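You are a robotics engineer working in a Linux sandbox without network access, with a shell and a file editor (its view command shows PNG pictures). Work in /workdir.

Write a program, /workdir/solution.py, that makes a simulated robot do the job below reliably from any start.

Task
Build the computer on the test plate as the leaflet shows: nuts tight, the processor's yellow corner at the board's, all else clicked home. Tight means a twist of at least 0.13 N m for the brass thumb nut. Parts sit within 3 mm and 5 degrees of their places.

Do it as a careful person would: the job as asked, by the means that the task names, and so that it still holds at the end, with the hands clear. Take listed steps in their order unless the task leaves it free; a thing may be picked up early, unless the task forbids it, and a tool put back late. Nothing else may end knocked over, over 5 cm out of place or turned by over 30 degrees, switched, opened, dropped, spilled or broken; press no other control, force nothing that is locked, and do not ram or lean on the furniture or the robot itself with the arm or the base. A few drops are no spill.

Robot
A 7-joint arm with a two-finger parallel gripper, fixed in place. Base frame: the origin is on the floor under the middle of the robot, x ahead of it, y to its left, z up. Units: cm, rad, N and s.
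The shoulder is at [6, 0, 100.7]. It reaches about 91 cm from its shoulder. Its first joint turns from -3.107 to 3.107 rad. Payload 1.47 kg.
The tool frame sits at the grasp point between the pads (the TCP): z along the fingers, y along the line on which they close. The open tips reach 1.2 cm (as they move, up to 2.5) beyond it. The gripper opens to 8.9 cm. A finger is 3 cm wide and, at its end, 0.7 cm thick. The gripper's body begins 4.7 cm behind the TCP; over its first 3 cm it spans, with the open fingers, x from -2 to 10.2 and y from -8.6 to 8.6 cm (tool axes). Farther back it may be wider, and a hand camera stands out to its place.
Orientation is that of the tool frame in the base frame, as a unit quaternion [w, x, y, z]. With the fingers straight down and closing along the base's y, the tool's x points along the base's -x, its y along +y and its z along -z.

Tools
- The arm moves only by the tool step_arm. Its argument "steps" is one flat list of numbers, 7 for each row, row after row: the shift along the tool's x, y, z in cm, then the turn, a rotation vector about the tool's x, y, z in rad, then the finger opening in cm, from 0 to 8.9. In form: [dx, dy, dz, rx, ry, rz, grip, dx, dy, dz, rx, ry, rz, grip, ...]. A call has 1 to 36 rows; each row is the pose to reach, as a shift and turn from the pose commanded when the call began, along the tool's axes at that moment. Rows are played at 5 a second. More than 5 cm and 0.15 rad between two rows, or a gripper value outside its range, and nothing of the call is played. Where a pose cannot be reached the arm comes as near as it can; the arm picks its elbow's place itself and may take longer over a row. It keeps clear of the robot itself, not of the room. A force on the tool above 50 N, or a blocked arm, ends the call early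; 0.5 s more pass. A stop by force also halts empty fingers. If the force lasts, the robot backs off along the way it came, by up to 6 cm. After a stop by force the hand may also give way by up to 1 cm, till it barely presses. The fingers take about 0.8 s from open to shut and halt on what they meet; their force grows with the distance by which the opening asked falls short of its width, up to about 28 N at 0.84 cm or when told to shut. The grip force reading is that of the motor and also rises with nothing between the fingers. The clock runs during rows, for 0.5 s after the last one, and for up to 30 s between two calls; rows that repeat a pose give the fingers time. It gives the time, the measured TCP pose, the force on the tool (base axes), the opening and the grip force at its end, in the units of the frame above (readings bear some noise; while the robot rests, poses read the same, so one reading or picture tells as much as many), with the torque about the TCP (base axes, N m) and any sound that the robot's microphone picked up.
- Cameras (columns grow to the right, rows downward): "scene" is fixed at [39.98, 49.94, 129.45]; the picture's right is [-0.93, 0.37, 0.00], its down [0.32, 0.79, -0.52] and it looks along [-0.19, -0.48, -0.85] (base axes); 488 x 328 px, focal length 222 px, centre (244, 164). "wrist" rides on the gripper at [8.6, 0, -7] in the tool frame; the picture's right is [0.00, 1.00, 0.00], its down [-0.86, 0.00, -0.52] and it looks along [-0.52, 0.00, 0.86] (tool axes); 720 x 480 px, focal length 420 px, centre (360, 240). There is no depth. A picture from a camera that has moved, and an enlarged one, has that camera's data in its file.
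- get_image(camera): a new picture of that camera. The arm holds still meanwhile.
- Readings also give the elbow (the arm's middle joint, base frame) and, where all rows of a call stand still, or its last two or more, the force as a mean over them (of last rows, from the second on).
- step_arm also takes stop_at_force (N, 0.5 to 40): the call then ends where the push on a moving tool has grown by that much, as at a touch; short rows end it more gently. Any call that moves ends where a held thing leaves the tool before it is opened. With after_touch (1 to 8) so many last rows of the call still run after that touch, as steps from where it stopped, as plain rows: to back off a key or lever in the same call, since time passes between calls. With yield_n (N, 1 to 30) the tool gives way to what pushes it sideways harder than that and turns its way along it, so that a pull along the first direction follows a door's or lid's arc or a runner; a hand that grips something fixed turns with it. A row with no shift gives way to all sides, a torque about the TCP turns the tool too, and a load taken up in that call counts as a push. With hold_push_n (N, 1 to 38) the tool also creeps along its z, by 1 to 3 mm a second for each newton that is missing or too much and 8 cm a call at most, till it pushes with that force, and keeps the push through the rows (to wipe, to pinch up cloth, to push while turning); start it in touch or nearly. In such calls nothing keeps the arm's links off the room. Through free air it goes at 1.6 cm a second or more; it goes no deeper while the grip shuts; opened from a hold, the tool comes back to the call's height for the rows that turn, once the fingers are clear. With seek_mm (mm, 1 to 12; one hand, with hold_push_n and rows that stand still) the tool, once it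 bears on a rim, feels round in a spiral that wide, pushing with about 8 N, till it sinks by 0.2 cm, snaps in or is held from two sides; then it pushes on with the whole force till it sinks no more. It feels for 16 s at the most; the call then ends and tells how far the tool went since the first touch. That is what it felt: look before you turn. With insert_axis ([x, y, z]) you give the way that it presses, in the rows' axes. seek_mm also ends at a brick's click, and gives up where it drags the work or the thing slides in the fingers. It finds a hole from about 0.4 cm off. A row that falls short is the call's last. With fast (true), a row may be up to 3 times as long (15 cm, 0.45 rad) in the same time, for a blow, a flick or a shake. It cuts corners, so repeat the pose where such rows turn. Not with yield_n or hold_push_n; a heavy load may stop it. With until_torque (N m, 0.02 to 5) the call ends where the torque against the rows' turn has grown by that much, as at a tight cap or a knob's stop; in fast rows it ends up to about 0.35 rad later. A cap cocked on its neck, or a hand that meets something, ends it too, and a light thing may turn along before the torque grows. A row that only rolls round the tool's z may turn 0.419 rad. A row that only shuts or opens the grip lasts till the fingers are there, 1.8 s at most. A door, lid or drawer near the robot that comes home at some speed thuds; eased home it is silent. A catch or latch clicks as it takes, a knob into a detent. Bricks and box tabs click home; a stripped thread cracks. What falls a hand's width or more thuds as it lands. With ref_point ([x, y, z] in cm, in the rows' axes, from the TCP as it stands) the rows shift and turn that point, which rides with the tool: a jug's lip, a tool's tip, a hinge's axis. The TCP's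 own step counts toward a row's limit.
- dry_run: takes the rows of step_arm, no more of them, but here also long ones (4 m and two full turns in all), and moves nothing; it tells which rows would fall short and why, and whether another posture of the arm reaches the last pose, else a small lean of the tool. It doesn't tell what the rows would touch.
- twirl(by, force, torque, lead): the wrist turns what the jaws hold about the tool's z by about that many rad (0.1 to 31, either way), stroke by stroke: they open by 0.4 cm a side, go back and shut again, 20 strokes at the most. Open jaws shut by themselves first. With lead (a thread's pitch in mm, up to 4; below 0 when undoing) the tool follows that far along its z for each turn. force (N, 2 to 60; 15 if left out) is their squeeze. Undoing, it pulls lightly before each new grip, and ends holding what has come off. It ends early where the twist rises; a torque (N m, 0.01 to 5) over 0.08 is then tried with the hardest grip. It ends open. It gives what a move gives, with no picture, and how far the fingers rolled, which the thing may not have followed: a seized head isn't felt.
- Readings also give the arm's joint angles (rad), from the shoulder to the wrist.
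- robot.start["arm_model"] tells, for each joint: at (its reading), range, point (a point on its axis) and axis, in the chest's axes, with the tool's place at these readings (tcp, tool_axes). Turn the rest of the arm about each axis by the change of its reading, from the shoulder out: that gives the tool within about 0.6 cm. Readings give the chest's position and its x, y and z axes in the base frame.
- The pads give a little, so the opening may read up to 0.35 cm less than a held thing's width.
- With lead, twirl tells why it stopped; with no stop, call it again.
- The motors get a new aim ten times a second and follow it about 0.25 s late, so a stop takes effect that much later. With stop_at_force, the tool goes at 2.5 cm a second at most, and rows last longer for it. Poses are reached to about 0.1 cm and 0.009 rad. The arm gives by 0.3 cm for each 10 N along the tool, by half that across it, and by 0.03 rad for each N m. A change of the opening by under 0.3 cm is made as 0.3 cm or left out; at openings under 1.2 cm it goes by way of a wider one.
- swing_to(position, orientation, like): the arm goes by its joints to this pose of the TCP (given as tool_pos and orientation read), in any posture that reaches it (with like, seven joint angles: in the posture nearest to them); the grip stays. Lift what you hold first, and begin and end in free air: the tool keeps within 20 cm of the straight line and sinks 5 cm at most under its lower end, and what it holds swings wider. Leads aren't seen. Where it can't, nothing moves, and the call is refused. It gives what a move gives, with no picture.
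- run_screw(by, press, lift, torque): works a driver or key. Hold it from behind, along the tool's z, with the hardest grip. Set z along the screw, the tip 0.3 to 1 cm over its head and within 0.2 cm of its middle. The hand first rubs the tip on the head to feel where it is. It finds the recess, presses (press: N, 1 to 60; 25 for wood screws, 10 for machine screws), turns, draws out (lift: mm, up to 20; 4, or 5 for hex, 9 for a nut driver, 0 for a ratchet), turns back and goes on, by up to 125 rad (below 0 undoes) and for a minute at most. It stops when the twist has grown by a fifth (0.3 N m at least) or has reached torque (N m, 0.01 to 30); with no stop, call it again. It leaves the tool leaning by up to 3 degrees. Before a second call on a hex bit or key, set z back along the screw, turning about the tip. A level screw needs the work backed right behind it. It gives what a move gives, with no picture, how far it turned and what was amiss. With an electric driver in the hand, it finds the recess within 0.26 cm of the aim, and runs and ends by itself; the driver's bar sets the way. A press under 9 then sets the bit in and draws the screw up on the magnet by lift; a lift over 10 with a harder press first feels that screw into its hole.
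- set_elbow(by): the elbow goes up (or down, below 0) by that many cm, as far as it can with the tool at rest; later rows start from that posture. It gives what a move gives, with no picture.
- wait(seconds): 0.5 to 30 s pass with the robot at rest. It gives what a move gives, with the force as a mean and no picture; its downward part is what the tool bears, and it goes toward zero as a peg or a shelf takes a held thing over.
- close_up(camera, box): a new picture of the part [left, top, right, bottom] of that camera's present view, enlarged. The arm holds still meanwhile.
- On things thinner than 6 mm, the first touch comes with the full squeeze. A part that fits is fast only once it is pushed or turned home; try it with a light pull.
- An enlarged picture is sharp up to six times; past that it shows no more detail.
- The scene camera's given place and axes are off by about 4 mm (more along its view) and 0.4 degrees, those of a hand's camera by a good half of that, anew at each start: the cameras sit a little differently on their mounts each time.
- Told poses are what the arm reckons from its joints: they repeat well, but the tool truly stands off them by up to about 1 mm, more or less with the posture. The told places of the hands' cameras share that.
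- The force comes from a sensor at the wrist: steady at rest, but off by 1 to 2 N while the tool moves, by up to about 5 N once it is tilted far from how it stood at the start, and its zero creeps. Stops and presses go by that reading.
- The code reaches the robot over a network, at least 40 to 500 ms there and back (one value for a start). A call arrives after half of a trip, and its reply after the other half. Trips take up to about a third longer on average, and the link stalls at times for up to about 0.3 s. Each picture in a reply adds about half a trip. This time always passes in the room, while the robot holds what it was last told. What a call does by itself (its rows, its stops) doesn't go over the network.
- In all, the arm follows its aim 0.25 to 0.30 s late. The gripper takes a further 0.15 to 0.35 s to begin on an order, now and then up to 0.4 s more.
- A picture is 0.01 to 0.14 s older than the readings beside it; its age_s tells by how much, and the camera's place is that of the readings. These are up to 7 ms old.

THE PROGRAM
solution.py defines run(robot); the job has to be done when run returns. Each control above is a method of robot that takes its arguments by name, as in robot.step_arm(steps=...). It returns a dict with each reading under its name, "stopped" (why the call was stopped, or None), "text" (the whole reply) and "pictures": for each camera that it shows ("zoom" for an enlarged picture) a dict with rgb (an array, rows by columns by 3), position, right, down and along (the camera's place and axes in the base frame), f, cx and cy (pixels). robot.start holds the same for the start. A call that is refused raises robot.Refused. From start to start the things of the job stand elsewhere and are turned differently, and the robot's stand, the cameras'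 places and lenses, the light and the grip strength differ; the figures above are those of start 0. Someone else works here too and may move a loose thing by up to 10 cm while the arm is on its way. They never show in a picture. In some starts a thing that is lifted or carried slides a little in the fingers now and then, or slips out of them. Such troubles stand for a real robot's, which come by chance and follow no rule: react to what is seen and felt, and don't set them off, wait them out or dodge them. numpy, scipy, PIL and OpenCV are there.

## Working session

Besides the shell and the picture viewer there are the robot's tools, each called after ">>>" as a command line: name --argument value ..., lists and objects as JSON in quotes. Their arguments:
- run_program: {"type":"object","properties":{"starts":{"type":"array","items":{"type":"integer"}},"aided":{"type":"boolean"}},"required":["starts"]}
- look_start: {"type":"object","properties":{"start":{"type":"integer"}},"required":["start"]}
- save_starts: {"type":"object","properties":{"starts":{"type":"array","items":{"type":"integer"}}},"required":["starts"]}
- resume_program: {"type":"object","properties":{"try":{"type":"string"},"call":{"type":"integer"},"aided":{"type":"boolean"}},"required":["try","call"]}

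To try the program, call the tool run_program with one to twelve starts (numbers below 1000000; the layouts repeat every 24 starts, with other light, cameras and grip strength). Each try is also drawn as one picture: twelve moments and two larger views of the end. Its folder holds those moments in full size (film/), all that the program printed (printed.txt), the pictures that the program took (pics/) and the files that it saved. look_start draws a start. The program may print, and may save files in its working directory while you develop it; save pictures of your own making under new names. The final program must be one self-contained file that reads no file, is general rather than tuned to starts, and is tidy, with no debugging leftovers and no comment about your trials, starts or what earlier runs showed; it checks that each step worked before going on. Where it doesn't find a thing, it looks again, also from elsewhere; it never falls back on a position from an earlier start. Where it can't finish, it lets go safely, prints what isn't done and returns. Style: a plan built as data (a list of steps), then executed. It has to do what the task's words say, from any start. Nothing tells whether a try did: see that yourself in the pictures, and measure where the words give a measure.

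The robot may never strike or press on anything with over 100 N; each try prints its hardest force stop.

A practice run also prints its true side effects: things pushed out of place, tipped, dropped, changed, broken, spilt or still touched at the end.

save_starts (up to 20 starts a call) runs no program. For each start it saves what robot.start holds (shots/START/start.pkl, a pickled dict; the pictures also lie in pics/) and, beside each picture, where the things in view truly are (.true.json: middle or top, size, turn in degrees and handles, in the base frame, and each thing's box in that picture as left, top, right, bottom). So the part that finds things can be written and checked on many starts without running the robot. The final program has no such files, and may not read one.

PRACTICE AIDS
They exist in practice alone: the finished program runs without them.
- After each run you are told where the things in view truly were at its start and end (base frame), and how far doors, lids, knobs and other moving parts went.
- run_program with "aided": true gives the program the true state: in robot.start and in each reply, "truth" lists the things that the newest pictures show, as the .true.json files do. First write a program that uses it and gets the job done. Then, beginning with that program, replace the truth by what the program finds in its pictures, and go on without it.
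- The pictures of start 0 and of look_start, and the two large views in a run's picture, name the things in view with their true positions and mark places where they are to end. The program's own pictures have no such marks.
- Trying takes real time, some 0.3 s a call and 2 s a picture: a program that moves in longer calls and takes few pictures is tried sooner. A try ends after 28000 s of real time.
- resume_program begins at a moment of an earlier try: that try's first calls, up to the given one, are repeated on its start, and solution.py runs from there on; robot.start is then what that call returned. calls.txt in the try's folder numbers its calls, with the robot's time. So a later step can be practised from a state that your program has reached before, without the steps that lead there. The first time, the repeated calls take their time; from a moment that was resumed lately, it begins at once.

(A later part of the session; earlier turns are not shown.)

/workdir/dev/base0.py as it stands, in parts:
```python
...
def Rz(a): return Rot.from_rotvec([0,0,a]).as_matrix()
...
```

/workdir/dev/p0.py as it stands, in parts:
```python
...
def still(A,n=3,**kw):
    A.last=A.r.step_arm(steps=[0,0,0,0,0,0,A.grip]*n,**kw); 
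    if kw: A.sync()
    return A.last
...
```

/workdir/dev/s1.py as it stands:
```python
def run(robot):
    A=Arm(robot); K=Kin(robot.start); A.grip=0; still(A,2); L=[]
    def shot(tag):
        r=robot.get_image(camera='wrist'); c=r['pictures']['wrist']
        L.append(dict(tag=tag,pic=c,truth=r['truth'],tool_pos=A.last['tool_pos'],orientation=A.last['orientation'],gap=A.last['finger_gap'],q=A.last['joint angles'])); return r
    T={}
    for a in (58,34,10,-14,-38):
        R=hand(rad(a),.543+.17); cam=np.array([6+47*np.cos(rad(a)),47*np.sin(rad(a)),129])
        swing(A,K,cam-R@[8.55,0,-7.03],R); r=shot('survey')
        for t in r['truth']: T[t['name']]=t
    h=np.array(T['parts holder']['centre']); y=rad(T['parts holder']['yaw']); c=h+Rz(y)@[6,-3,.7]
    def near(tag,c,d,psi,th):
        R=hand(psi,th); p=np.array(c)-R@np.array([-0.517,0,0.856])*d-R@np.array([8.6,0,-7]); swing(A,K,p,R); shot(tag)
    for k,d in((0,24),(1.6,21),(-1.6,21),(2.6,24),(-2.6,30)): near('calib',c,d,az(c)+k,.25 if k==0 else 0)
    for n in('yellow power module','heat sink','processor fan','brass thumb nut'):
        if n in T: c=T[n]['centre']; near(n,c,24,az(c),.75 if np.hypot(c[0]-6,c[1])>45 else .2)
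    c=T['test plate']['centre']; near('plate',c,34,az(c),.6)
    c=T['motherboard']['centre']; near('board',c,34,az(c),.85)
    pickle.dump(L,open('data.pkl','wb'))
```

>>> run_program --starts '[48,49,50,51,52,53,54,55,56,57,58,59]' --aided true

```text
start 48: the program crashed; ended at 12 s after 11 calls; force stops 0; side effects: none; picture: runs/016_start48/film.png
truly, at the start (base frame, cm): test plate middle [64.4, 27.6, 75.5], turned -91.0 degrees; motherboard middle [62.5, 56.0, 78.1], turned -108.0 degrees; processor middle [60.8, -4.6, 76.0], turned -94.0 degrees; brass thumb nut middle [46.4, 25.4, 75.0], turned -112.0 degrees; brass thumb nut middle [48.7, 36.8, 75.0], turned 104.0 degrees; brass thumb nut middle [45.7, 15.8, 75.0], turned 26.0 degrees; brass thumb nut middle [50.3, 11.6, 75.0], turned -136.0 degrees; coin cell middle [66.8, -5.0, 76.0], turned -94.0 degrees; heat sink middle [47.2, 4.8, 75.5], turned -1.0 degrees; processor fan middle [48.3, -11.8, 74.7], turned 123.0 degrees; red memory module middle [60.8, 6.4, 76.4], turned -94.0 degrees; red memory module middle [64.8, 6.1, 76.4], turned -94.0 degrees; yellow power module middle [65.1, -10.7, 74.9], turned -94.0 degrees; purple licence dongle middle [72.5, -5.4, 76.9], turned -94.0 degrees; blue graphics card middle [72.8, 5.6, 77.7], turned 176.0 degrees
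truly, at the end (base frame, cm): test plate middle [64.4, 27.6, 75.5], turned -91.0 degrees; motherboard middle [62.5, 56.0, 78.1], turned -108.0 degrees; processor middle [60.8, -4.6, 76.0], turned -94.0 degrees; brass thumb nut middle [46.4, 25.4, 75.0], turned -112.0 degrees; brass thumb nut middle [48.7, 36.8, 75.0], turned 104.0 degrees; brass thumb nut middle [45.7, 15.8, 75.0], turned 26.0 degrees; brass thumb nut middle [50.3, 11.6, 75.0], turned -136.0 degrees; coin cell middle [66.8, -5.0, 76.0], turned -94.0 degrees; heat sink middle [47.2, 4.8, 75.5], turned -1.0 degrees; processor fan middle [48.3, -11.8, 74.7], turned 123.0 degrees; red memory module middle [60.8, 6.4, 76.4], turned -94.0 degrees; red memory module middle [64.8, 6.1, 76.4], turned -94.0 degrees; yellow power module middle [65.1, -10.7, 74.9], turned -94.0 degrees; purple licence dongle middle [72.5, -5.4, 76.9], turned -94.0 degrees; blue graphics card middle [72.8, 5.6, 77.7], turned 176.0 degrees; relay middle [47.1, -19.9, 75.1], turned -87.0 degrees
Traceback (most recent call last):
  File "solution.py", line 135, in run
    h=np.array(T['parts holder']['centre']); y=rad(T['parts holder']['yaw']); c=h+Rz(y)@[6,-3,.7]
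               ~^^^^^^^^^^^^^^^^
KeyError: 'parts holder'

start 49: the program crashed; ended at 13 s after 11 calls; force stops 0; side effects: none; picture: runs/016_start49/film.png
truly, at the start (base frame, cm): test plate middle [68.6, 28.5, 75.5], turned -173.0 degrees; motherboard middle [65.1, 54.8, 78.1], turned -102.0 degrees; processor middle [66.5, -4.0, 76.0], turned -90.0 degrees; brass thumb nut middle [49.7, 36.7, 75.0], turned 106.0 degrees; brass thumb nut middle [52.1, 26.0, 75.0], turned -48.0 degrees; brass thumb nut middle [52.1, 16.1, 75.0], turned 38.0 degrees; coin cell middle [72.5, -3.9, 76.0], turned -90.0 degrees; heat sink middle [56.5, 6.7, 75.5], turned 38.0 degrees; processor fan middle [56.4, -11.1, 74.7], turned -60.0 degrees; red memory module middle [65.7, 7.0, 76.4], turned -90.0 degrees; red memory module middle [69.7, 7.0, 76.4], turned -90.0 degrees; yellow power module middle [72.3, -10.0, 74.9], turned -63.0 degrees; purple licence dongle middle [78.2, -3.9, 76.9], turned -90.0 degrees; blue graphics card middle [77.7, 7.1, 77.7], turned -180.0 degrees
truly, at the end (base frame, cm): test plate middle [68.6, 28.5, 75.5], turned -173.0 degrees; motherboard middle [65.1, 54.8, 78.1], turned -102.0 degrees; processor middle [66.5, -4.0, 76.0], turned -90.0 degrees; coin cell middle [72.5, -3.9, 76.0], turned -90.0 degrees; heat sink middle [56.5, 6.7, 75.5], turned 38.0 degrees; processor fan middle [56.4, -11.1, 74.7], turned -60.0 degrees; red memory module middle [65.7, 7.0, 76.4], turned -90.0 degrees; red memory module middle [69.7, 7.0, 76.4], turned -90.0 degrees; yellow power module middle [72.3, -10.0, 74.9], turned -63.0 degrees; purple licence dongle middle [78.2, -3.9, 76.9], turned -90.0 degrees; blue graphics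 card middle [77.7, 7.1, 77.7], turned -180.0 degrees
Traceback (most recent call last):
  File "solution.py", line 135, in run
    h=np.array(T['parts holder']['centre']); y=rad(T['parts holder']['yaw']); c=h+Rz(y)@[6,-3,.7]
               ~^^^^^^^^^^^^^^^^
KeyError: 'parts holder'

start 50: the program crashed; ended at 16 s after 11 calls; force stops 0; side effects: none; picture: runs/016_start50/film.png
truly, at the start (base frame, cm): test plate middle [59.1, 32.8, 75.5], turned 90.0 degrees; motherboard middle [55.8, 62.1, 78.1], turned -87.0 degrees; processor middle [57.3, -0.9, 76.0], turned -98.0 degrees; brass thumb nut middle [51.3, 48.3, 75.0], turned -34.0 degrees; brass thumb nut middle [36.6, 22.4, 75.0], turned -13.0 degrees; brass thumb nut middle [41.8, 37.3, 75.0], turned 62.0 degrees; brass thumb nut middle [42.2, 30.1, 75.0], turned 20.0 degrees; coin cell middle [63.3, -1.7, 76.0], turned -98.0 degrees; heat sink middle [46.2, -2.6, 75.5], turned -68.0 degrees; processor fan middle [40.9, 9.2, 74.7], turned 13.0 degrees; red memory module middle [58.1, 10.1, 76.4], turned -98.0 degrees; red memory module middle [62.1, 9.5, 76.4], turned -98.0 degrees; yellow power module middle [63.9, -7.0, 75.0], turned -98.0 degrees; purple licence dongle middle [68.9, -2.5, 76.9], turned -98.0 degrees; blue graphics card middle [69.9, 8.5, 77.7], turned 172.0 degrees
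truly, at the end (base frame, cm): test plate middle [59.1, 32.8, 75.5], turned 90.0 degrees; motherboard middle [55.8, 62.1, 78.1], turned -87.0 degrees; processor middle [57.3, -0.9, 76.0], turned -98.0 degrees; coin cell middle [63.3, -1.7, 76.0], turned -98.0 degrees; heat sink middle [46.2, -2.6, 75.5], turned -68.0 degrees; processor fan middle [40.9, 9.2, 74.7], turned 13.0 degrees; red memory module middle [58.1, 10.1, 76.4], turned -98.0 degrees; red memory module middle [62.1, 9.5, 76.4], turned -98.0 degrees; yellow power module middle [63.9, -7.0, 75.0], turned -98.0 degrees; purple licence dongle middle [68.9, -2.5, 76.9], turned -98.0 degrees; blue graphics card middle [69.9, 8.5, 77.7], turned 172.0 degrees; spares box right front ear middle [42.5, -28.6, 74.1], turned to -0.0 degrees (shut 90.0, open 0.0); relay middle [42.1, -14.9, 75.1], turned -87.0 degrees
truly, parts that move: spares box right front ear turns from 90 (shut) to 0 (open) degrees: -0 at the start, -0 to -0 on the way, -0 at the end
Traceback (most recent call last):
  File "solution.py", line 135, in run
    h=np.array(T['parts holder']['centre']); y=rad(T['parts holder']['yaw']); c=h+Rz(y)@[6,-3,.7]
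               ~^^^^^^^^^^^^^^^^
KeyError: 'parts holder'

start 51: the program crashed; ended at 14 s after 11 calls; force stops 0; side effects: none; picture: runs/016_start51/film.png
truly, at the start (base frame, cm): test plate middle [61.0, 36.5, 75.5], turned 173.0 degrees; motherboard middle [60.2, 65.5, 78.1], turned -77.0 degrees; processor middle [57.5, 3.5, 76.0], turned -89.0 degrees; brass thumb nut middle [43.9, 46.9, 75.0], turned 140.0 degrees; brass thumb nut middle [41.1, 39.6, 75.0], turned -16.0 degrees; brass thumb nut middle [44.1, 24.3, 75.0], turned -126.0 degrees; coin cell middle [63.5, 3.6, 76.0], turned -89.0 degrees; heat sink middle [42.1, 11.8, 75.5], turned 167.0 degrees; processor fan middle [42.7, 3.1, 74.7], turned 125.0 degrees; red memory module middle [56.6, 14.5, 76.4], turned -89.0 degrees; red memory module middle [60.6, 14.5, 76.4], turned -89.0 degrees; yellow power module middle [37.7, 21.0, 74.6], turned 56.0 degrees; purple licence dongle middle [69.2, 3.7, 76.9], turned -89.0 degrees; blue graphics card middle [68.6, 14.7, 77.7], turned -179.0 degrees; parts holder middle [62.9, 11.4, 75.3], turned -89.0 degrees; fuse pack middle [48.8, -9.7, 74.9], turned -94.0 degrees
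truly, at the end (base frame, cm): test plate middle [61.0, 36.5, 75.5], turned 173.0 degrees; motherboard middle [60.2, 65.5, 78.1], turned -77.0 degrees; processor middle [57.5, 3.5, 76.0], turned -89.0 degrees; coin cell middle [63.5, 3.6, 76.0], turned -89.0 degrees; heat sink middle [42.1, 11.8, 75.5], turned 167.0 degrees; processor fan middle [42.7, 3.1, 74.7], turned 125.0 degrees; red memory module middle [56.6, 14.5, 76.4], turned -89.0 degrees; red memory module middle [60.6, 14.5, 76.4], turned -89.0 degrees; yellow power module middle [37.7, 21.0, 74.6], turned 56.0 degrees; purple licence dongle middle [69.2, 3.7, 76.9], turned -89.0 degrees; blue graphics card middle [68.6, 14.7, 77.7], turned -179.0 degrees; spares box right front ear middle [42.5, -23.6, 74.1], turned to -0.0 degrees (shut 90.0, open 0.0); spares box right side middle [42.5, -34.3, 74.1], turned to 0.0 degrees (shut 90.0, open 0.0)
truly, parts that move: spares box inner wall turns from 90 (shut) to 0 (open) degrees: 0 at the start, 0 to 0 on the way, 0 at the end; spares box right front ear turns from 90 (shut) to 0 (open) degrees: -0 at the start, -0 to -0 on the way, -0 at the end; spares box right side turns from 90 (shut) to 0 (open) degrees: 0 at the start, 0 to 0 on the way, 0 at the end
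Traceback (most recent call last):
  File "solution.py", line 135, in run
    h=np.array(T['parts holder']['centre']); y=rad(T['parts holder']['yaw']); c=h+Rz(y)@[6,-3,.7]
               ~^^^^^^^^^^^^^^^^
KeyError: 'parts holder'

start 52: the program crashed; ended at 13 s after 11 calls; force stops 0; side effects: none; picture: runs/016_start52/film.png
truly, at the start (base frame, cm): test plate middle [59.4, 38.7, 75.5], turned -177.0 degrees; motherboard middle [44.5, 65.0, 78.1], turned -88.0 degrees; processor middle [56.4, 3.2, 76.0], turned -95.0 degrees; brass thumb nut middle [35.0, 43.8, 75.0], turned -102.0 degrees; brass thumb nut middle [36.0, 34.1, 75.0], turned 119.0 degrees; brass thumb nut middle [43.7, 27.6, 75.0], turned 52.0 degrees; brass thumb nut middle [39.6, 25.3, 75.0], turned -55.0 degrees; coin cell middle [62.4, 2.7, 76.0], turned -95.0 degrees; heat sink middle [42.7, 13.2, 75.5], turned 178.0 degrees; processor fan middle [43.1, 5.4, 74.7], turned 8.0 degrees; red memory module middle [56.7, 14.2, 76.4], turned -95.0 degrees; red memory module middle [60.6, 13.9, 76.4], turned -95.0 degrees; yellow power module middle [42.3, 38.6, 74.6], turned 137.0 degrees; purple licence dongle middle [68.1, 2.2, 76.9], turned -95.0 degrees; blue graphics card middle [68.6, 13.2, 77.7], turned 175.0 degrees; relay middle [42.1, -9.9, 75.1], turned -87.0 degrees
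truly, at the end (base frame, cm): test plate middle [59.4, 38.7, 75.5], turned -177.0 degrees; motherboard middle [44.5, 65.0, 78.1], turned -88.0 degrees; processor middle [56.4, 3.2, 76.0], turned -95.0 degrees; brass thumb nut middle [35.0, 43.8, 75.0], turned -102.0 degrees; coin cell middle [62.4, 2.7, 76.0], turned -95.0 degrees; heat sink middle [42.7, 13.2, 75.5], turned 178.0 degrees; processor fan middle [43.1, 5.4, 74.7], turned 8.0 degrees; red memory module middle [56.7, 14.2, 76.4], turned -95.0 degrees; red memory module middle [60.6, 13.9, 76.4], turned -95.0 degrees; yellow power module middle [42.3, 38.6, 74.6], turned 137.0 degrees; purple licence dongle middle [68.1, 2.2, 76.9], turned -95.0 degrees; blue graphics card middle [68.6, 13.2, 77.7], turned 175.0 degrees; spares box right front ear middle [42.5, -23.6, 74.1], turned to -0.0 degrees (shut 90.0, open 0.0); spares box right side middle [42.5, -34.3, 74.1], turned to 0.0 degrees (shut 90.0, open 0.0)
truly, parts that move: spares box right front ear turns from 90 (shut) to 0 (open) degrees: -0 at the start, -0 to -0 on the way, -0 at the end; spares box right side turns from 90 (shut) to 0 (open) degrees: 0 at the start, 0 to 0 on the way, 0 at the end
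Traceback (most recent call last):
  File "solution.py", line 135, in run
    h=np.array(T['parts holder']['centre']); y=rad(T['parts holder']['yaw']); c=h+Rz(y)@[6,-3,.7]
               ~^^^^^^^^^^^^^^^^
KeyError: 'parts holder'

start 53: the program crashed; ended at 18 s after 11 calls; force stops 0; side effects: none; picture: runs/016_start53/film.png
truly, at the start (base frame, cm): test plate middle [59.1, 27.2, 75.5], turned -97.0 degrees; motherboard middle [54.8, 54.5, 78.1], turned -110.0 degrees; processor middle [57.8, -7.3, 76.0], turned -87.0 degrees; brass thumb nut middle [44.7, 24.1, 75.0], turned -174.0 degrees; brass thumb nut middle [39.5, 28.8, 75.0], turned 104.0 degrees; brass thumb nut middle [38.5, 21.0, 75.0], turned 74.0 degrees; brass thumb nut middle [35.9, 14.4, 75.0], turned -137.0 degrees; coin cell middle [63.8, -7.0, 76.0], turned -87.0 degrees; heat sink middle [42.0, 12.1, 75.5], turned -94.0 degrees; processor fan middle [38.0, 2.0, 74.7], turned -1.0 degrees; red memory module middle [56.5, 3.6, 76.4], turned -87.0 degrees; red memory module middle [60.5, 3.8, 76.4], turned -87.0 degrees; yellow power module middle [45.8, -1.6, 74.6], turned 156.0 degrees; purple licence dongle middle [69.5, -6.8, 76.9], turned -87.0 degrees; blue graphics card middle [68.5, 4.2, 77.7], turned -177.0 degrees; relay middle [42.1, -19.9, 75.1], turned -87.0 degrees
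truly, at the end (base frame, cm): test plate middle [59.1, 27.2, 75.5], turned -97.0 degrees; motherboard middle [54.8, 54.5, 78.1], turned -110.0 degrees; processor middle [57.8, -7.3, 76.0], turned -87.0 degrees; brass thumb nut middle [44.7, 24.1, 75.0], turned -174.0 degrees; brass thumb nut middle [39.5, 28.8, 75.0], turned 104.0 degrees; brass thumb nut middle [38.5, 21.0, 75.0], turned 74.0 degrees; brass thumb nut middle [35.9, 14.4, 75.0], turned -137.0 degrees; coin cell middle [63.8, -7.0, 76.0], turned -87.0 degrees; heat sink middle [42.0, 12.1, 75.5], turned -94.0 degrees; processor fan middle [38.0, 2.0, 74.7], turned -1.0 degrees; red memory module middle [56.5, 3.6, 76.4], turned -87.0 degrees; red memory module middle [60.5, 3.8, 76.4], turned -87.0 degrees; yellow power module middle [45.8, -1.6, 74.6], turned 156.0 degrees; purple licence dongle middle [69.5, -6.8, 76.9], turned -87.0 degrees; blue graphics card middle [68.5, 4.2, 77.7], turned -177.0 degrees; relay middle [42.1, -19.9, 75.1], turned -87.0 degrees
Traceback (most recent call last):
  File "solution.py", line 135, in run
    h=np.array(T['parts holder']['centre']); y=rad(T['parts holder']['yaw']); c=h+Rz(y)@[6,-3,.7]
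               ~^^^^^^^^^^^^^^^^
KeyError: 'parts holder'

start 54: the program crashed; ended at 13 s after 11 calls; force stops 0; side effects: none; picture: runs/016_start54/film.png
truly, at the start (base frame, cm): test plate middle [67.0, -0.7, 75.5], turned -133.0 degrees; motherboard middle [87.3, 21.7, 78.1], turned -143.0 degrees; processor middle [43.0, -24.6, 76.0], turned -135.0 degrees; brass thumb nut middle [66.3, 18.7, 75.0], turned 28.0 degrees; brass thumb nut middle [41.3, 1.3, 75.0], turned 158.0 degrees; brass thumb nut middle [51.8, 7.9, 75.0], turned -104.0 degrees; coin cell middle [47.2, -28.9, 76.0], turned -135.0 degrees; heat sink middle [41.7, -9.0, 75.5], turned -158.0 degrees; processor fan middle [32.0, -12.9, 74.7], turned -136.0 degrees; red memory module middle [50.3, -16.4, 76.4], turned -135.0 degrees; red memory module middle [53.1, -19.3, 76.4], turned -135.0 degrees; yellow power module middle [63.9, -44.4, 74.6], turned 32.0 degrees; purple licence dongle middle [51.2, -33.0, 76.9], turned -135.0 degrees; blue graphics card middle [58.7, -24.9, 77.7], turned 135.0 degrees; fuse pack middle [27.6, -27.2, 74.9], turned -139.0 degrees; sensor pack middle [32.4, -32.0, 75.1], turned -133.0 degrees
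truly, at the end (base frame, cm): test plate middle [67.0, -0.7, 75.5], turned -133.0 degrees; motherboard middle [87.3, 21.7, 78.1], turned -143.0 degrees; processor middle [43.0, -24.6, 76.0], turned -135.0 degrees; brass thumb nut middle [41.3, 1.3, 75.0], turned 158.0 degrees; brass thumb nut middle [51.8, 7.9, 75.0], turned -104.0 degrees; coin cell middle [47.2, -28.9, 76.0], turned -135.0 degrees; heat sink middle [41.7, -9.0, 75.5], turned -158.0 degrees; processor fan middle [32.0, -12.9, 74.7], turned -136.0 degrees; red memory module middle [50.3, -16.4, 76.4], turned -135.0 degrees; red memory module middle [53.1, -19.3, 76.4], turned -135.0 degrees; yellow power module middle [63.9, -44.4, 74.6], turned 32.0 degrees; purple licence dongle middle [51.2, -33.0, 76.9], turned -135.0 degrees; blue graphics card middle [58.7, -24.9, 77.7], turned 135.0 degrees; sensor pack middle [32.4, -32.0, 75.1], turned -133.0 degrees; bulb pack middle [37.1, -36.7, 75.0], turned -137.0 degrees
Traceback (most recent call last):
  File "solution.py", line 135, in run
    h=np.array(T['parts holder']['centre']); y=rad(T['parts holder']['yaw']); c=h+Rz(y)@[6,-3,.7]
               ~^^^^^^^^^^^^^^^^
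KeyError: 'parts holder'

start 55: the program crashed; ended at 15 s after 11 calls; force stops 0; side effects: none; picture: runs/016_start55/film.png
truly, at the start (base frame, cm): test plate middle [61.6, 32.5, 75.5], turned -90.0 degrees; motherboard middle [58.4, 63.5, 78.1], turned -89.0 degrees; processor middle [63.6, -4.0, 76.0], turned -85.0 degrees; brass thumb nut middle [47.1, 44.6, 75.0], turned 159.0 degrees; brass thumb nut middle [42.1, 41.5, 75.0], turned 91.0 degrees; brass thumb nut middle [47.6, 23.9, 75.0], turned 29.0 degrees; brass thumb nut middle [44.1, 32.8, 75.0], turned -33.0 degrees; heat sink middle [45.5, 15.8, 75.5], turned -83.0 degrees; processor fan middle [47.1, -3.8, 74.7], turned -152.0 degrees; red memory module middle [62.1, 6.9, 76.4], turned -85.0 degrees; red memory module middle [66.1, 7.2, 76.4], turned -85.0 degrees; yellow power module middle [79.6, 27.7, 74.6], turned -23.0 degrees; purple licence dongle middle [75.3, -3.1, 76.9], turned -85.0 degrees; blue graphics card middle [74.0, 7.8, 77.7], turned -175.0 degrees
truly, at the end (base frame, cm): test plate middle [61.6, 32.5, 75.5], turned -90.0 degrees; motherboard middle [58.4, 63.5, 78.1], turned -89.0 degrees; processor middle [63.6, -4.0, 76.0], turned -85.0 degrees; coin cell middle [69.6, -3.6, 76.0], turned -85.0 degrees; heat sink middle [45.5, 15.8, 75.5], turned -83.0 degrees; processor fan middle [47.1, -3.8, 74.7], turned -152.0 degrees; red memory module middle [62.1, 6.9, 76.4], turned -85.0 degrees; red memory module middle [66.1, 7.2, 76.4], turned -85.0 degrees; yellow power module middle [79.6, 27.7, 74.6], turned -23.0 degrees; purple licence dongle middle [75.3, -3.1, 76.9], turned -85.0 degrees; blue graphics card middle [74.0, 7.8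, 77.7], turned -175.0 degrees; spares box right front ear middle [47.5, -28.6, 74.1], turned to -0.0 degrees (shut 90.0, open 0.0)
truly, parts that move: spares box right front ear turns from 90 (shut) to 0 (open) degrees: -0 at the start, -0 to -0 on the way, -0 at the end
Traceback (most recent call last):
  File "solution.py", line 135, in run
    h=np.array(T['parts holder']['centre']); y=rad(T['parts holder']['yaw']); c=h+Rz(y)@[6,-3,.7]
               ~^^^^^^^^^^^^^^^^
KeyError: 'parts holder'

start 56: the program crashed; ended at 15 s after 11 calls; force stops 0; side effects: none; picture: runs/016_start56/film.png
truly, at the start (base frame, cm): test plate middle [67.5, 25.9, 75.5], turned 2.0 degrees; motherboard middle [62.8, 52.1, 78.1], turned -96.0 degrees; processor middle [60.0, -6.0, 76.0], turned -95.0 degrees; brass thumb nut middle [44.6, 34.8, 75.0], turned -88.0 degrees; brass thumb nut middle [52.3, 31.5, 75.0], turned -86.0 degrees; brass thumb nut middle [50.9, 24.3, 75.0], turned -157.0 degrees; brass thumb nut middle [42.8, 16.1, 75.0], turned -117.0 degrees; coin cell middle [66.0, -6.5, 76.0], turned -95.0 degrees; heat sink middle [48.5, -3.0, 75.5], turned -49.0 degrees; processor fan middle [52.1, -16.1, 74.7], turned 71.0 degrees; red memory module middle [60.2, 5.0, 76.4], turned -95.0 degrees; red memory module middle [64.2, 4.7, 76.4], turned -95.0 degrees; yellow power module middle [50.5, 12.9, 74.6], turned -151.0 degrees; blue graphics card middle [72.2, 4.0, 77.7], turned 175.0 degrees; parts holder middle [66.1, 1.3, 75.3], turned -95.0 degrees
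truly, at the end (base frame, cm): test plate middle [67.5, 25.9, 75.5], turned 2.0 degrees; motherboard middle [62.8, 52.1, 78.1], turned -96.0 degrees; processor middle [60.0, -6.0, 76.0], turned -95.0 degrees; coin cell middle [66.0, -6.5, 76.0], turned -95.0 degrees; heat sink middle [48.5, -3.0, 75.5], turned -49.0 degrees; processor fan middle [52.1, -16.1, 74.7], turned 71.0 degrees; red memory module middle [60.2, 5.0, 76.4], turned -95.0 degrees; red memory module middle [64.2, 4.7, 76.4], turned -95.0 degrees; yellow power module middle [50.5, 12.9, 74.6], turned -151.0 degrees; purple licence dongle middle [71.7, -7.0, 76.9], turned -95.0 degrees; blue graphics card middle [72.2, 4.0, 77.7], turned 175.0 degrees; relay middle [47.1, -24.9, 75.1], turned -87.0 degrees; fuse pack middle [53.8, -24.7, 74.9], turned -94.0 degrees
Traceback (most recent call last):
  File "solution.py", line 135, in run
    h=np.array(T['parts holder']['centre']); y=rad(T['parts holder']['yaw']); c=h+Rz(y)@[6,-3,.7]
               ~^^^^^^^^^^^^^^^^
KeyError: 'parts holder'

start 57: the program crashed; ended at 15 s after 11 calls; force stops 0; side effects: none; picture: runs/016_start57/film.png
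truly, at the start (base frame, cm): test plate middle [63.5, 32.6, 75.5], turned -82.0 degrees; motherboard middle [64.8, 62.0, 78.1], turned -88.0 degrees; processor middle [58.0, -3.3, 76.0], turned -89.0 degrees; brass thumb nut middle [48.6, 54.5, 75.0], turned -87.0 degrees; brass thumb nut middle [44.9, 39.2, 75.0], turned 46.0 degrees; brass thumb nut middle [43.3, 35.1, 75.0], turned -167.0 degrees; brass thumb nut middle [45.0, 25.2, 75.0], turned -102.0 degrees; heat sink middle [47.5, 11.5, 75.5], turned 82.0 degrees; processor fan middle [45.8, -3.9, 74.7], turned 121.0 degrees; red memory module middle [57.1, 7.7, 76.4], turned -89.0 degrees; red memory module middle [61.1, 7.8, 76.4], turned -89.0 degrees; yellow power module middle [82.9, 5.9, 74.6], turned -18.0 degrees; purple licence dongle middle [69.7, -3.1, 76.9], turned -89.0 degrees; blue graphics card middle [69.0, 7.9, 77.7], turned -179.0 degrees
truly, at the end (base frame, cm): test plate middle [63.5, 32.6, 75.5], turned -82.0 degrees; motherboard middle [64.8, 62.0, 78.1], turned -88.0 degrees; processor middle [58.0, -3.3, 76.0], turned -89.0 degrees; coin cell middle [64.0, -3.2, 76.0], turned -89.0 degrees; heat sink middle [47.5, 11.5, 75.5], turned 82.0 degrees; processor fan middle [45.8, -3.9, 74.7], turned 121.0 degrees; red memory module middle [57.1, 7.7, 76.4], turned -89.0 degrees; red memory module middle [61.1, 7.8, 76.4], turned -89.0 degrees; yellow power module middle [82.9, 5.9, 74.6], turned -18.0 degrees; purple licence dongle middle [69.7, -3.1, 76.9], turned -89.0 degrees; blue graphics card middle [69.0, 7.9, 77.7], turned -179.0 degrees; spares box right front ear middle [47.5, -28.6, 74.1], turned to -0.0 degrees (shut 90.0, open 0.0)
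truly, parts that move: spares box right front ear turns from 90 (shut) to 0 (open) degrees: -0 at the start, -0 to -0 on the way, -0 at the end
Traceback (most recent call last):
  File "solution.py", line 135, in run
    h=np.array(T['parts holder']['centre']); y=rad(T['parts holder']['yaw']); c=h+Rz(y)@[6,-3,.7]
               ~^^^^^^^^^^^^^^^^
KeyError: 'parts holder'

start 58: the program ran to its end; ended at 48 s after 33 calls; force stops 0; side effects: none; picture: runs/016_start58/film.png
truly, at the start (base frame, cm): test plate middle [51.3, 30.0, 75.5], turned -89.0 degrees; motherboard middle [56.0, 57.6, 78.1], turned -94.0 degrees; processor middle [53.8, -3.9, 76.0], turned -95.0 degrees; brass thumb nut middle [36.3, 35.9, 75.0], turned -144.0 degrees; brass thumb nut middle [33.5, 32.0, 75.0], turned -98.0 degrees; brass thumb nut middle [35.5, 20.1, 75.0], turned -39.0 degrees; brass thumb nut middle [46.9, 11.2, 75.0], turned 87.0 degrees; coin cell middle [59.7, -4.4, 76.0], turned -95.0 degrees; heat sink middle [36.5, 8.9, 75.5], turned 70.0 degrees; processor fan middle [35.6, -7.7, 74.7], turned -21.0 degrees; red memory module middle [54.0, 7.2, 76.4], turned -95.0 degrees; red memory module middle [58.0, 6.8, 76.4], turned -95.0 degrees; yellow power module middle [45.2, -1.4, 74.6], turned 29.0 degrees; purple licence dongle middle [65.4, -4.9, 76.9], turned -95.0 degrees; blue graphics card middle [66.0, 6.1, 77.7], turned 175.0 degrees
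truly, at the end (base frame, cm): test plate middle [51.3, 30.0, 75.5], turned -89.0 degrees; motherboard middle [56.0, 57.6, 78.1], turned -94.0 degrees; processor middle [53.8, -3.9, 76.0], turned -95.0 degrees; brass thumb nut middle [46.9, 11.2, 75.0], turned 87.0 degrees; coin cell middle [59.7, -4.4, 76.0], turned -95.0 degrees; heat sink middle [36.5, 8.9, 75.5], turned 70.0 degrees; processor fan middle [35.6, -7.7, 74.7], turned -21.0 degrees; red memory module middle [54.0, 7.2, 76.4], turned -95.0 degrees; red memory module middle [58.0, 6.8, 76.4], turned -95.0 degrees; yellow power module middle [45.2, -1.4, 74.6], turned 29.0 degrees; purple licence dongle middle [65.4, -4.9, 76.9], turned -95.0 degrees; blue graphics card middle [66.0, 6.1, 77.7], turned 175.0 degrees; leaflet middle [84.7, 34.6, 87.3], turned -97.0 degrees
truly, parts that move: spares box right front ear turns from 90 (shut) to 0 (open) degrees: -0 at the start, -0 to -0 on the way, -0 at the end

start 59: the program ran to its end; ended at 45 s after 33 calls; force stops 0; side effects: none; picture: runs/016_start59/film.png
truly, at the start (base frame, cm): test plate middle [49.9, 36.4, 75.5], turned -85.0 degrees; motherboard middle [44.6, 66.2, 78.1], turned -92.0 degrees; processor middle [46.1, 3.2, 76.0], turned -90.0 degrees; brass thumb nut middle [32.0, 54.7, 75.0], turned 161.0 degrees; brass thumb nut middle [31.6, 42.3, 75.0], turned -164.0 degrees; brass thumb nut middle [35.5, 36.1, 75.0], turned 139.0 degrees; brass thumb nut middle [29.0, 29.2, 75.0], turned 154.0 degrees; coin cell middle [52.1, 3.2, 76.0], turned -90.0 degrees; heat sink middle [31.7, 20.2, 75.5], turned -175.0 degrees; processor fan middle [36.5, 11.7, 74.7], turned 114.0 degrees; red memory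 module middle [45.4, 14.2, 76.4], turned -90.0 degrees; red memory module middle [49.4, 14.2, 76.4], turned -90.0 degrees; yellow power module middle [73.6, 3.2, 74.6], turned 43.0 degrees; purple licence dongle middle [57.8, 3.2, 76.9], turned -90.0 degrees; blue graphics card middle [57.4, 14.2, 77.7], turned 180.0 degrees; parts holder middle [51.6, 11.0, 75.3], turned -90.0 degrees
truly, at the end (base frame, cm): test plate middle [49.9, 36.4, 75.5], turned -85.0 degrees; motherboard middle [44.6, 66.2, 78.1], turned -92.0 degrees; brass thumb nut middle [32.0, 54.7, 75.0], turned 161.0 degrees; brass thumb nut middle [31.6, 42.3, 75.0], turned -164.0 degrees; brass thumb nut middle [35.5, 36.1, 75.0], turned 139.0 degrees; brass thumb nut middle [29.0, 29.2, 75.0], turned 154.0 degrees; yellow power module middle [73.6, 3.2, 74.6], turned 43.0 degrees; purple licence dongle middle [57.8, 3.2, 76.9], turned -90.0 degrees; blue graphics card middle [57.4, 14.2, 77.7], turned 180.0 degrees
truly, parts that move: spares box front wall turns from 90 (shut) to 0 (open) degrees: -0 at the start, -0 to -0 on the way, -0 at the end
```

```bash
cd /workdir; python3 - <<'E'
s=open('dev/s1.py').read()
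s=s.replace("h=np.array(T['parts holder']['centre']); y=rad(T['parts holder']['yaw']); c=h+Rz(y)@[6,-3,.7]","h=np.array(T['processor']['centre']); y=rad(T['processor']['yaw']); c=h+Rz(y)@[-1.8,2.5,0]")
s=s.replace("def run(robot):\n","def run(robot):\n    L=[]\n    try: go(robot,L)\n    except Exception as e: print(repr(e))\n    pickle.dump(L,open('data.pkl','wb'))\ndef go(robot,L):\n").replace("still(A,2); L=[]","still(A,2)").replace("    pickle.dump(L,open('data.pkl','wb'))\n","",2).replace("def go(robot,L)","    pickle.dump(L,open('data.pkl','wb'))\ndef go(robot,L)")
s=s.replace("    T={}\n","    T={t['name']:t for t in robot.start['truth']}\n")
open('dev/s1.py','w').write(s); print(s[:300])
E
cat dev/base0.py dev/kin0.py dev/p0.py dev/s1.py > solution.py; rm -rf runs/016_start{48,49,50,51,52,53,54,55,56,57}
```

```text
def run(robot):
    L=[]
    try: go(robot,L)
    except Exception as e: print(repr(e))
    pickle.dump(L,open('data.pkl','wb'))
def go(robot,L):
    A=Arm(robot); K=Kin(robot.start); A.grip=0; still(A,2)
    def shot(tag):
        r=robot.get_image(camera='wrist'); c=r['pictures']['wrist']
        
```

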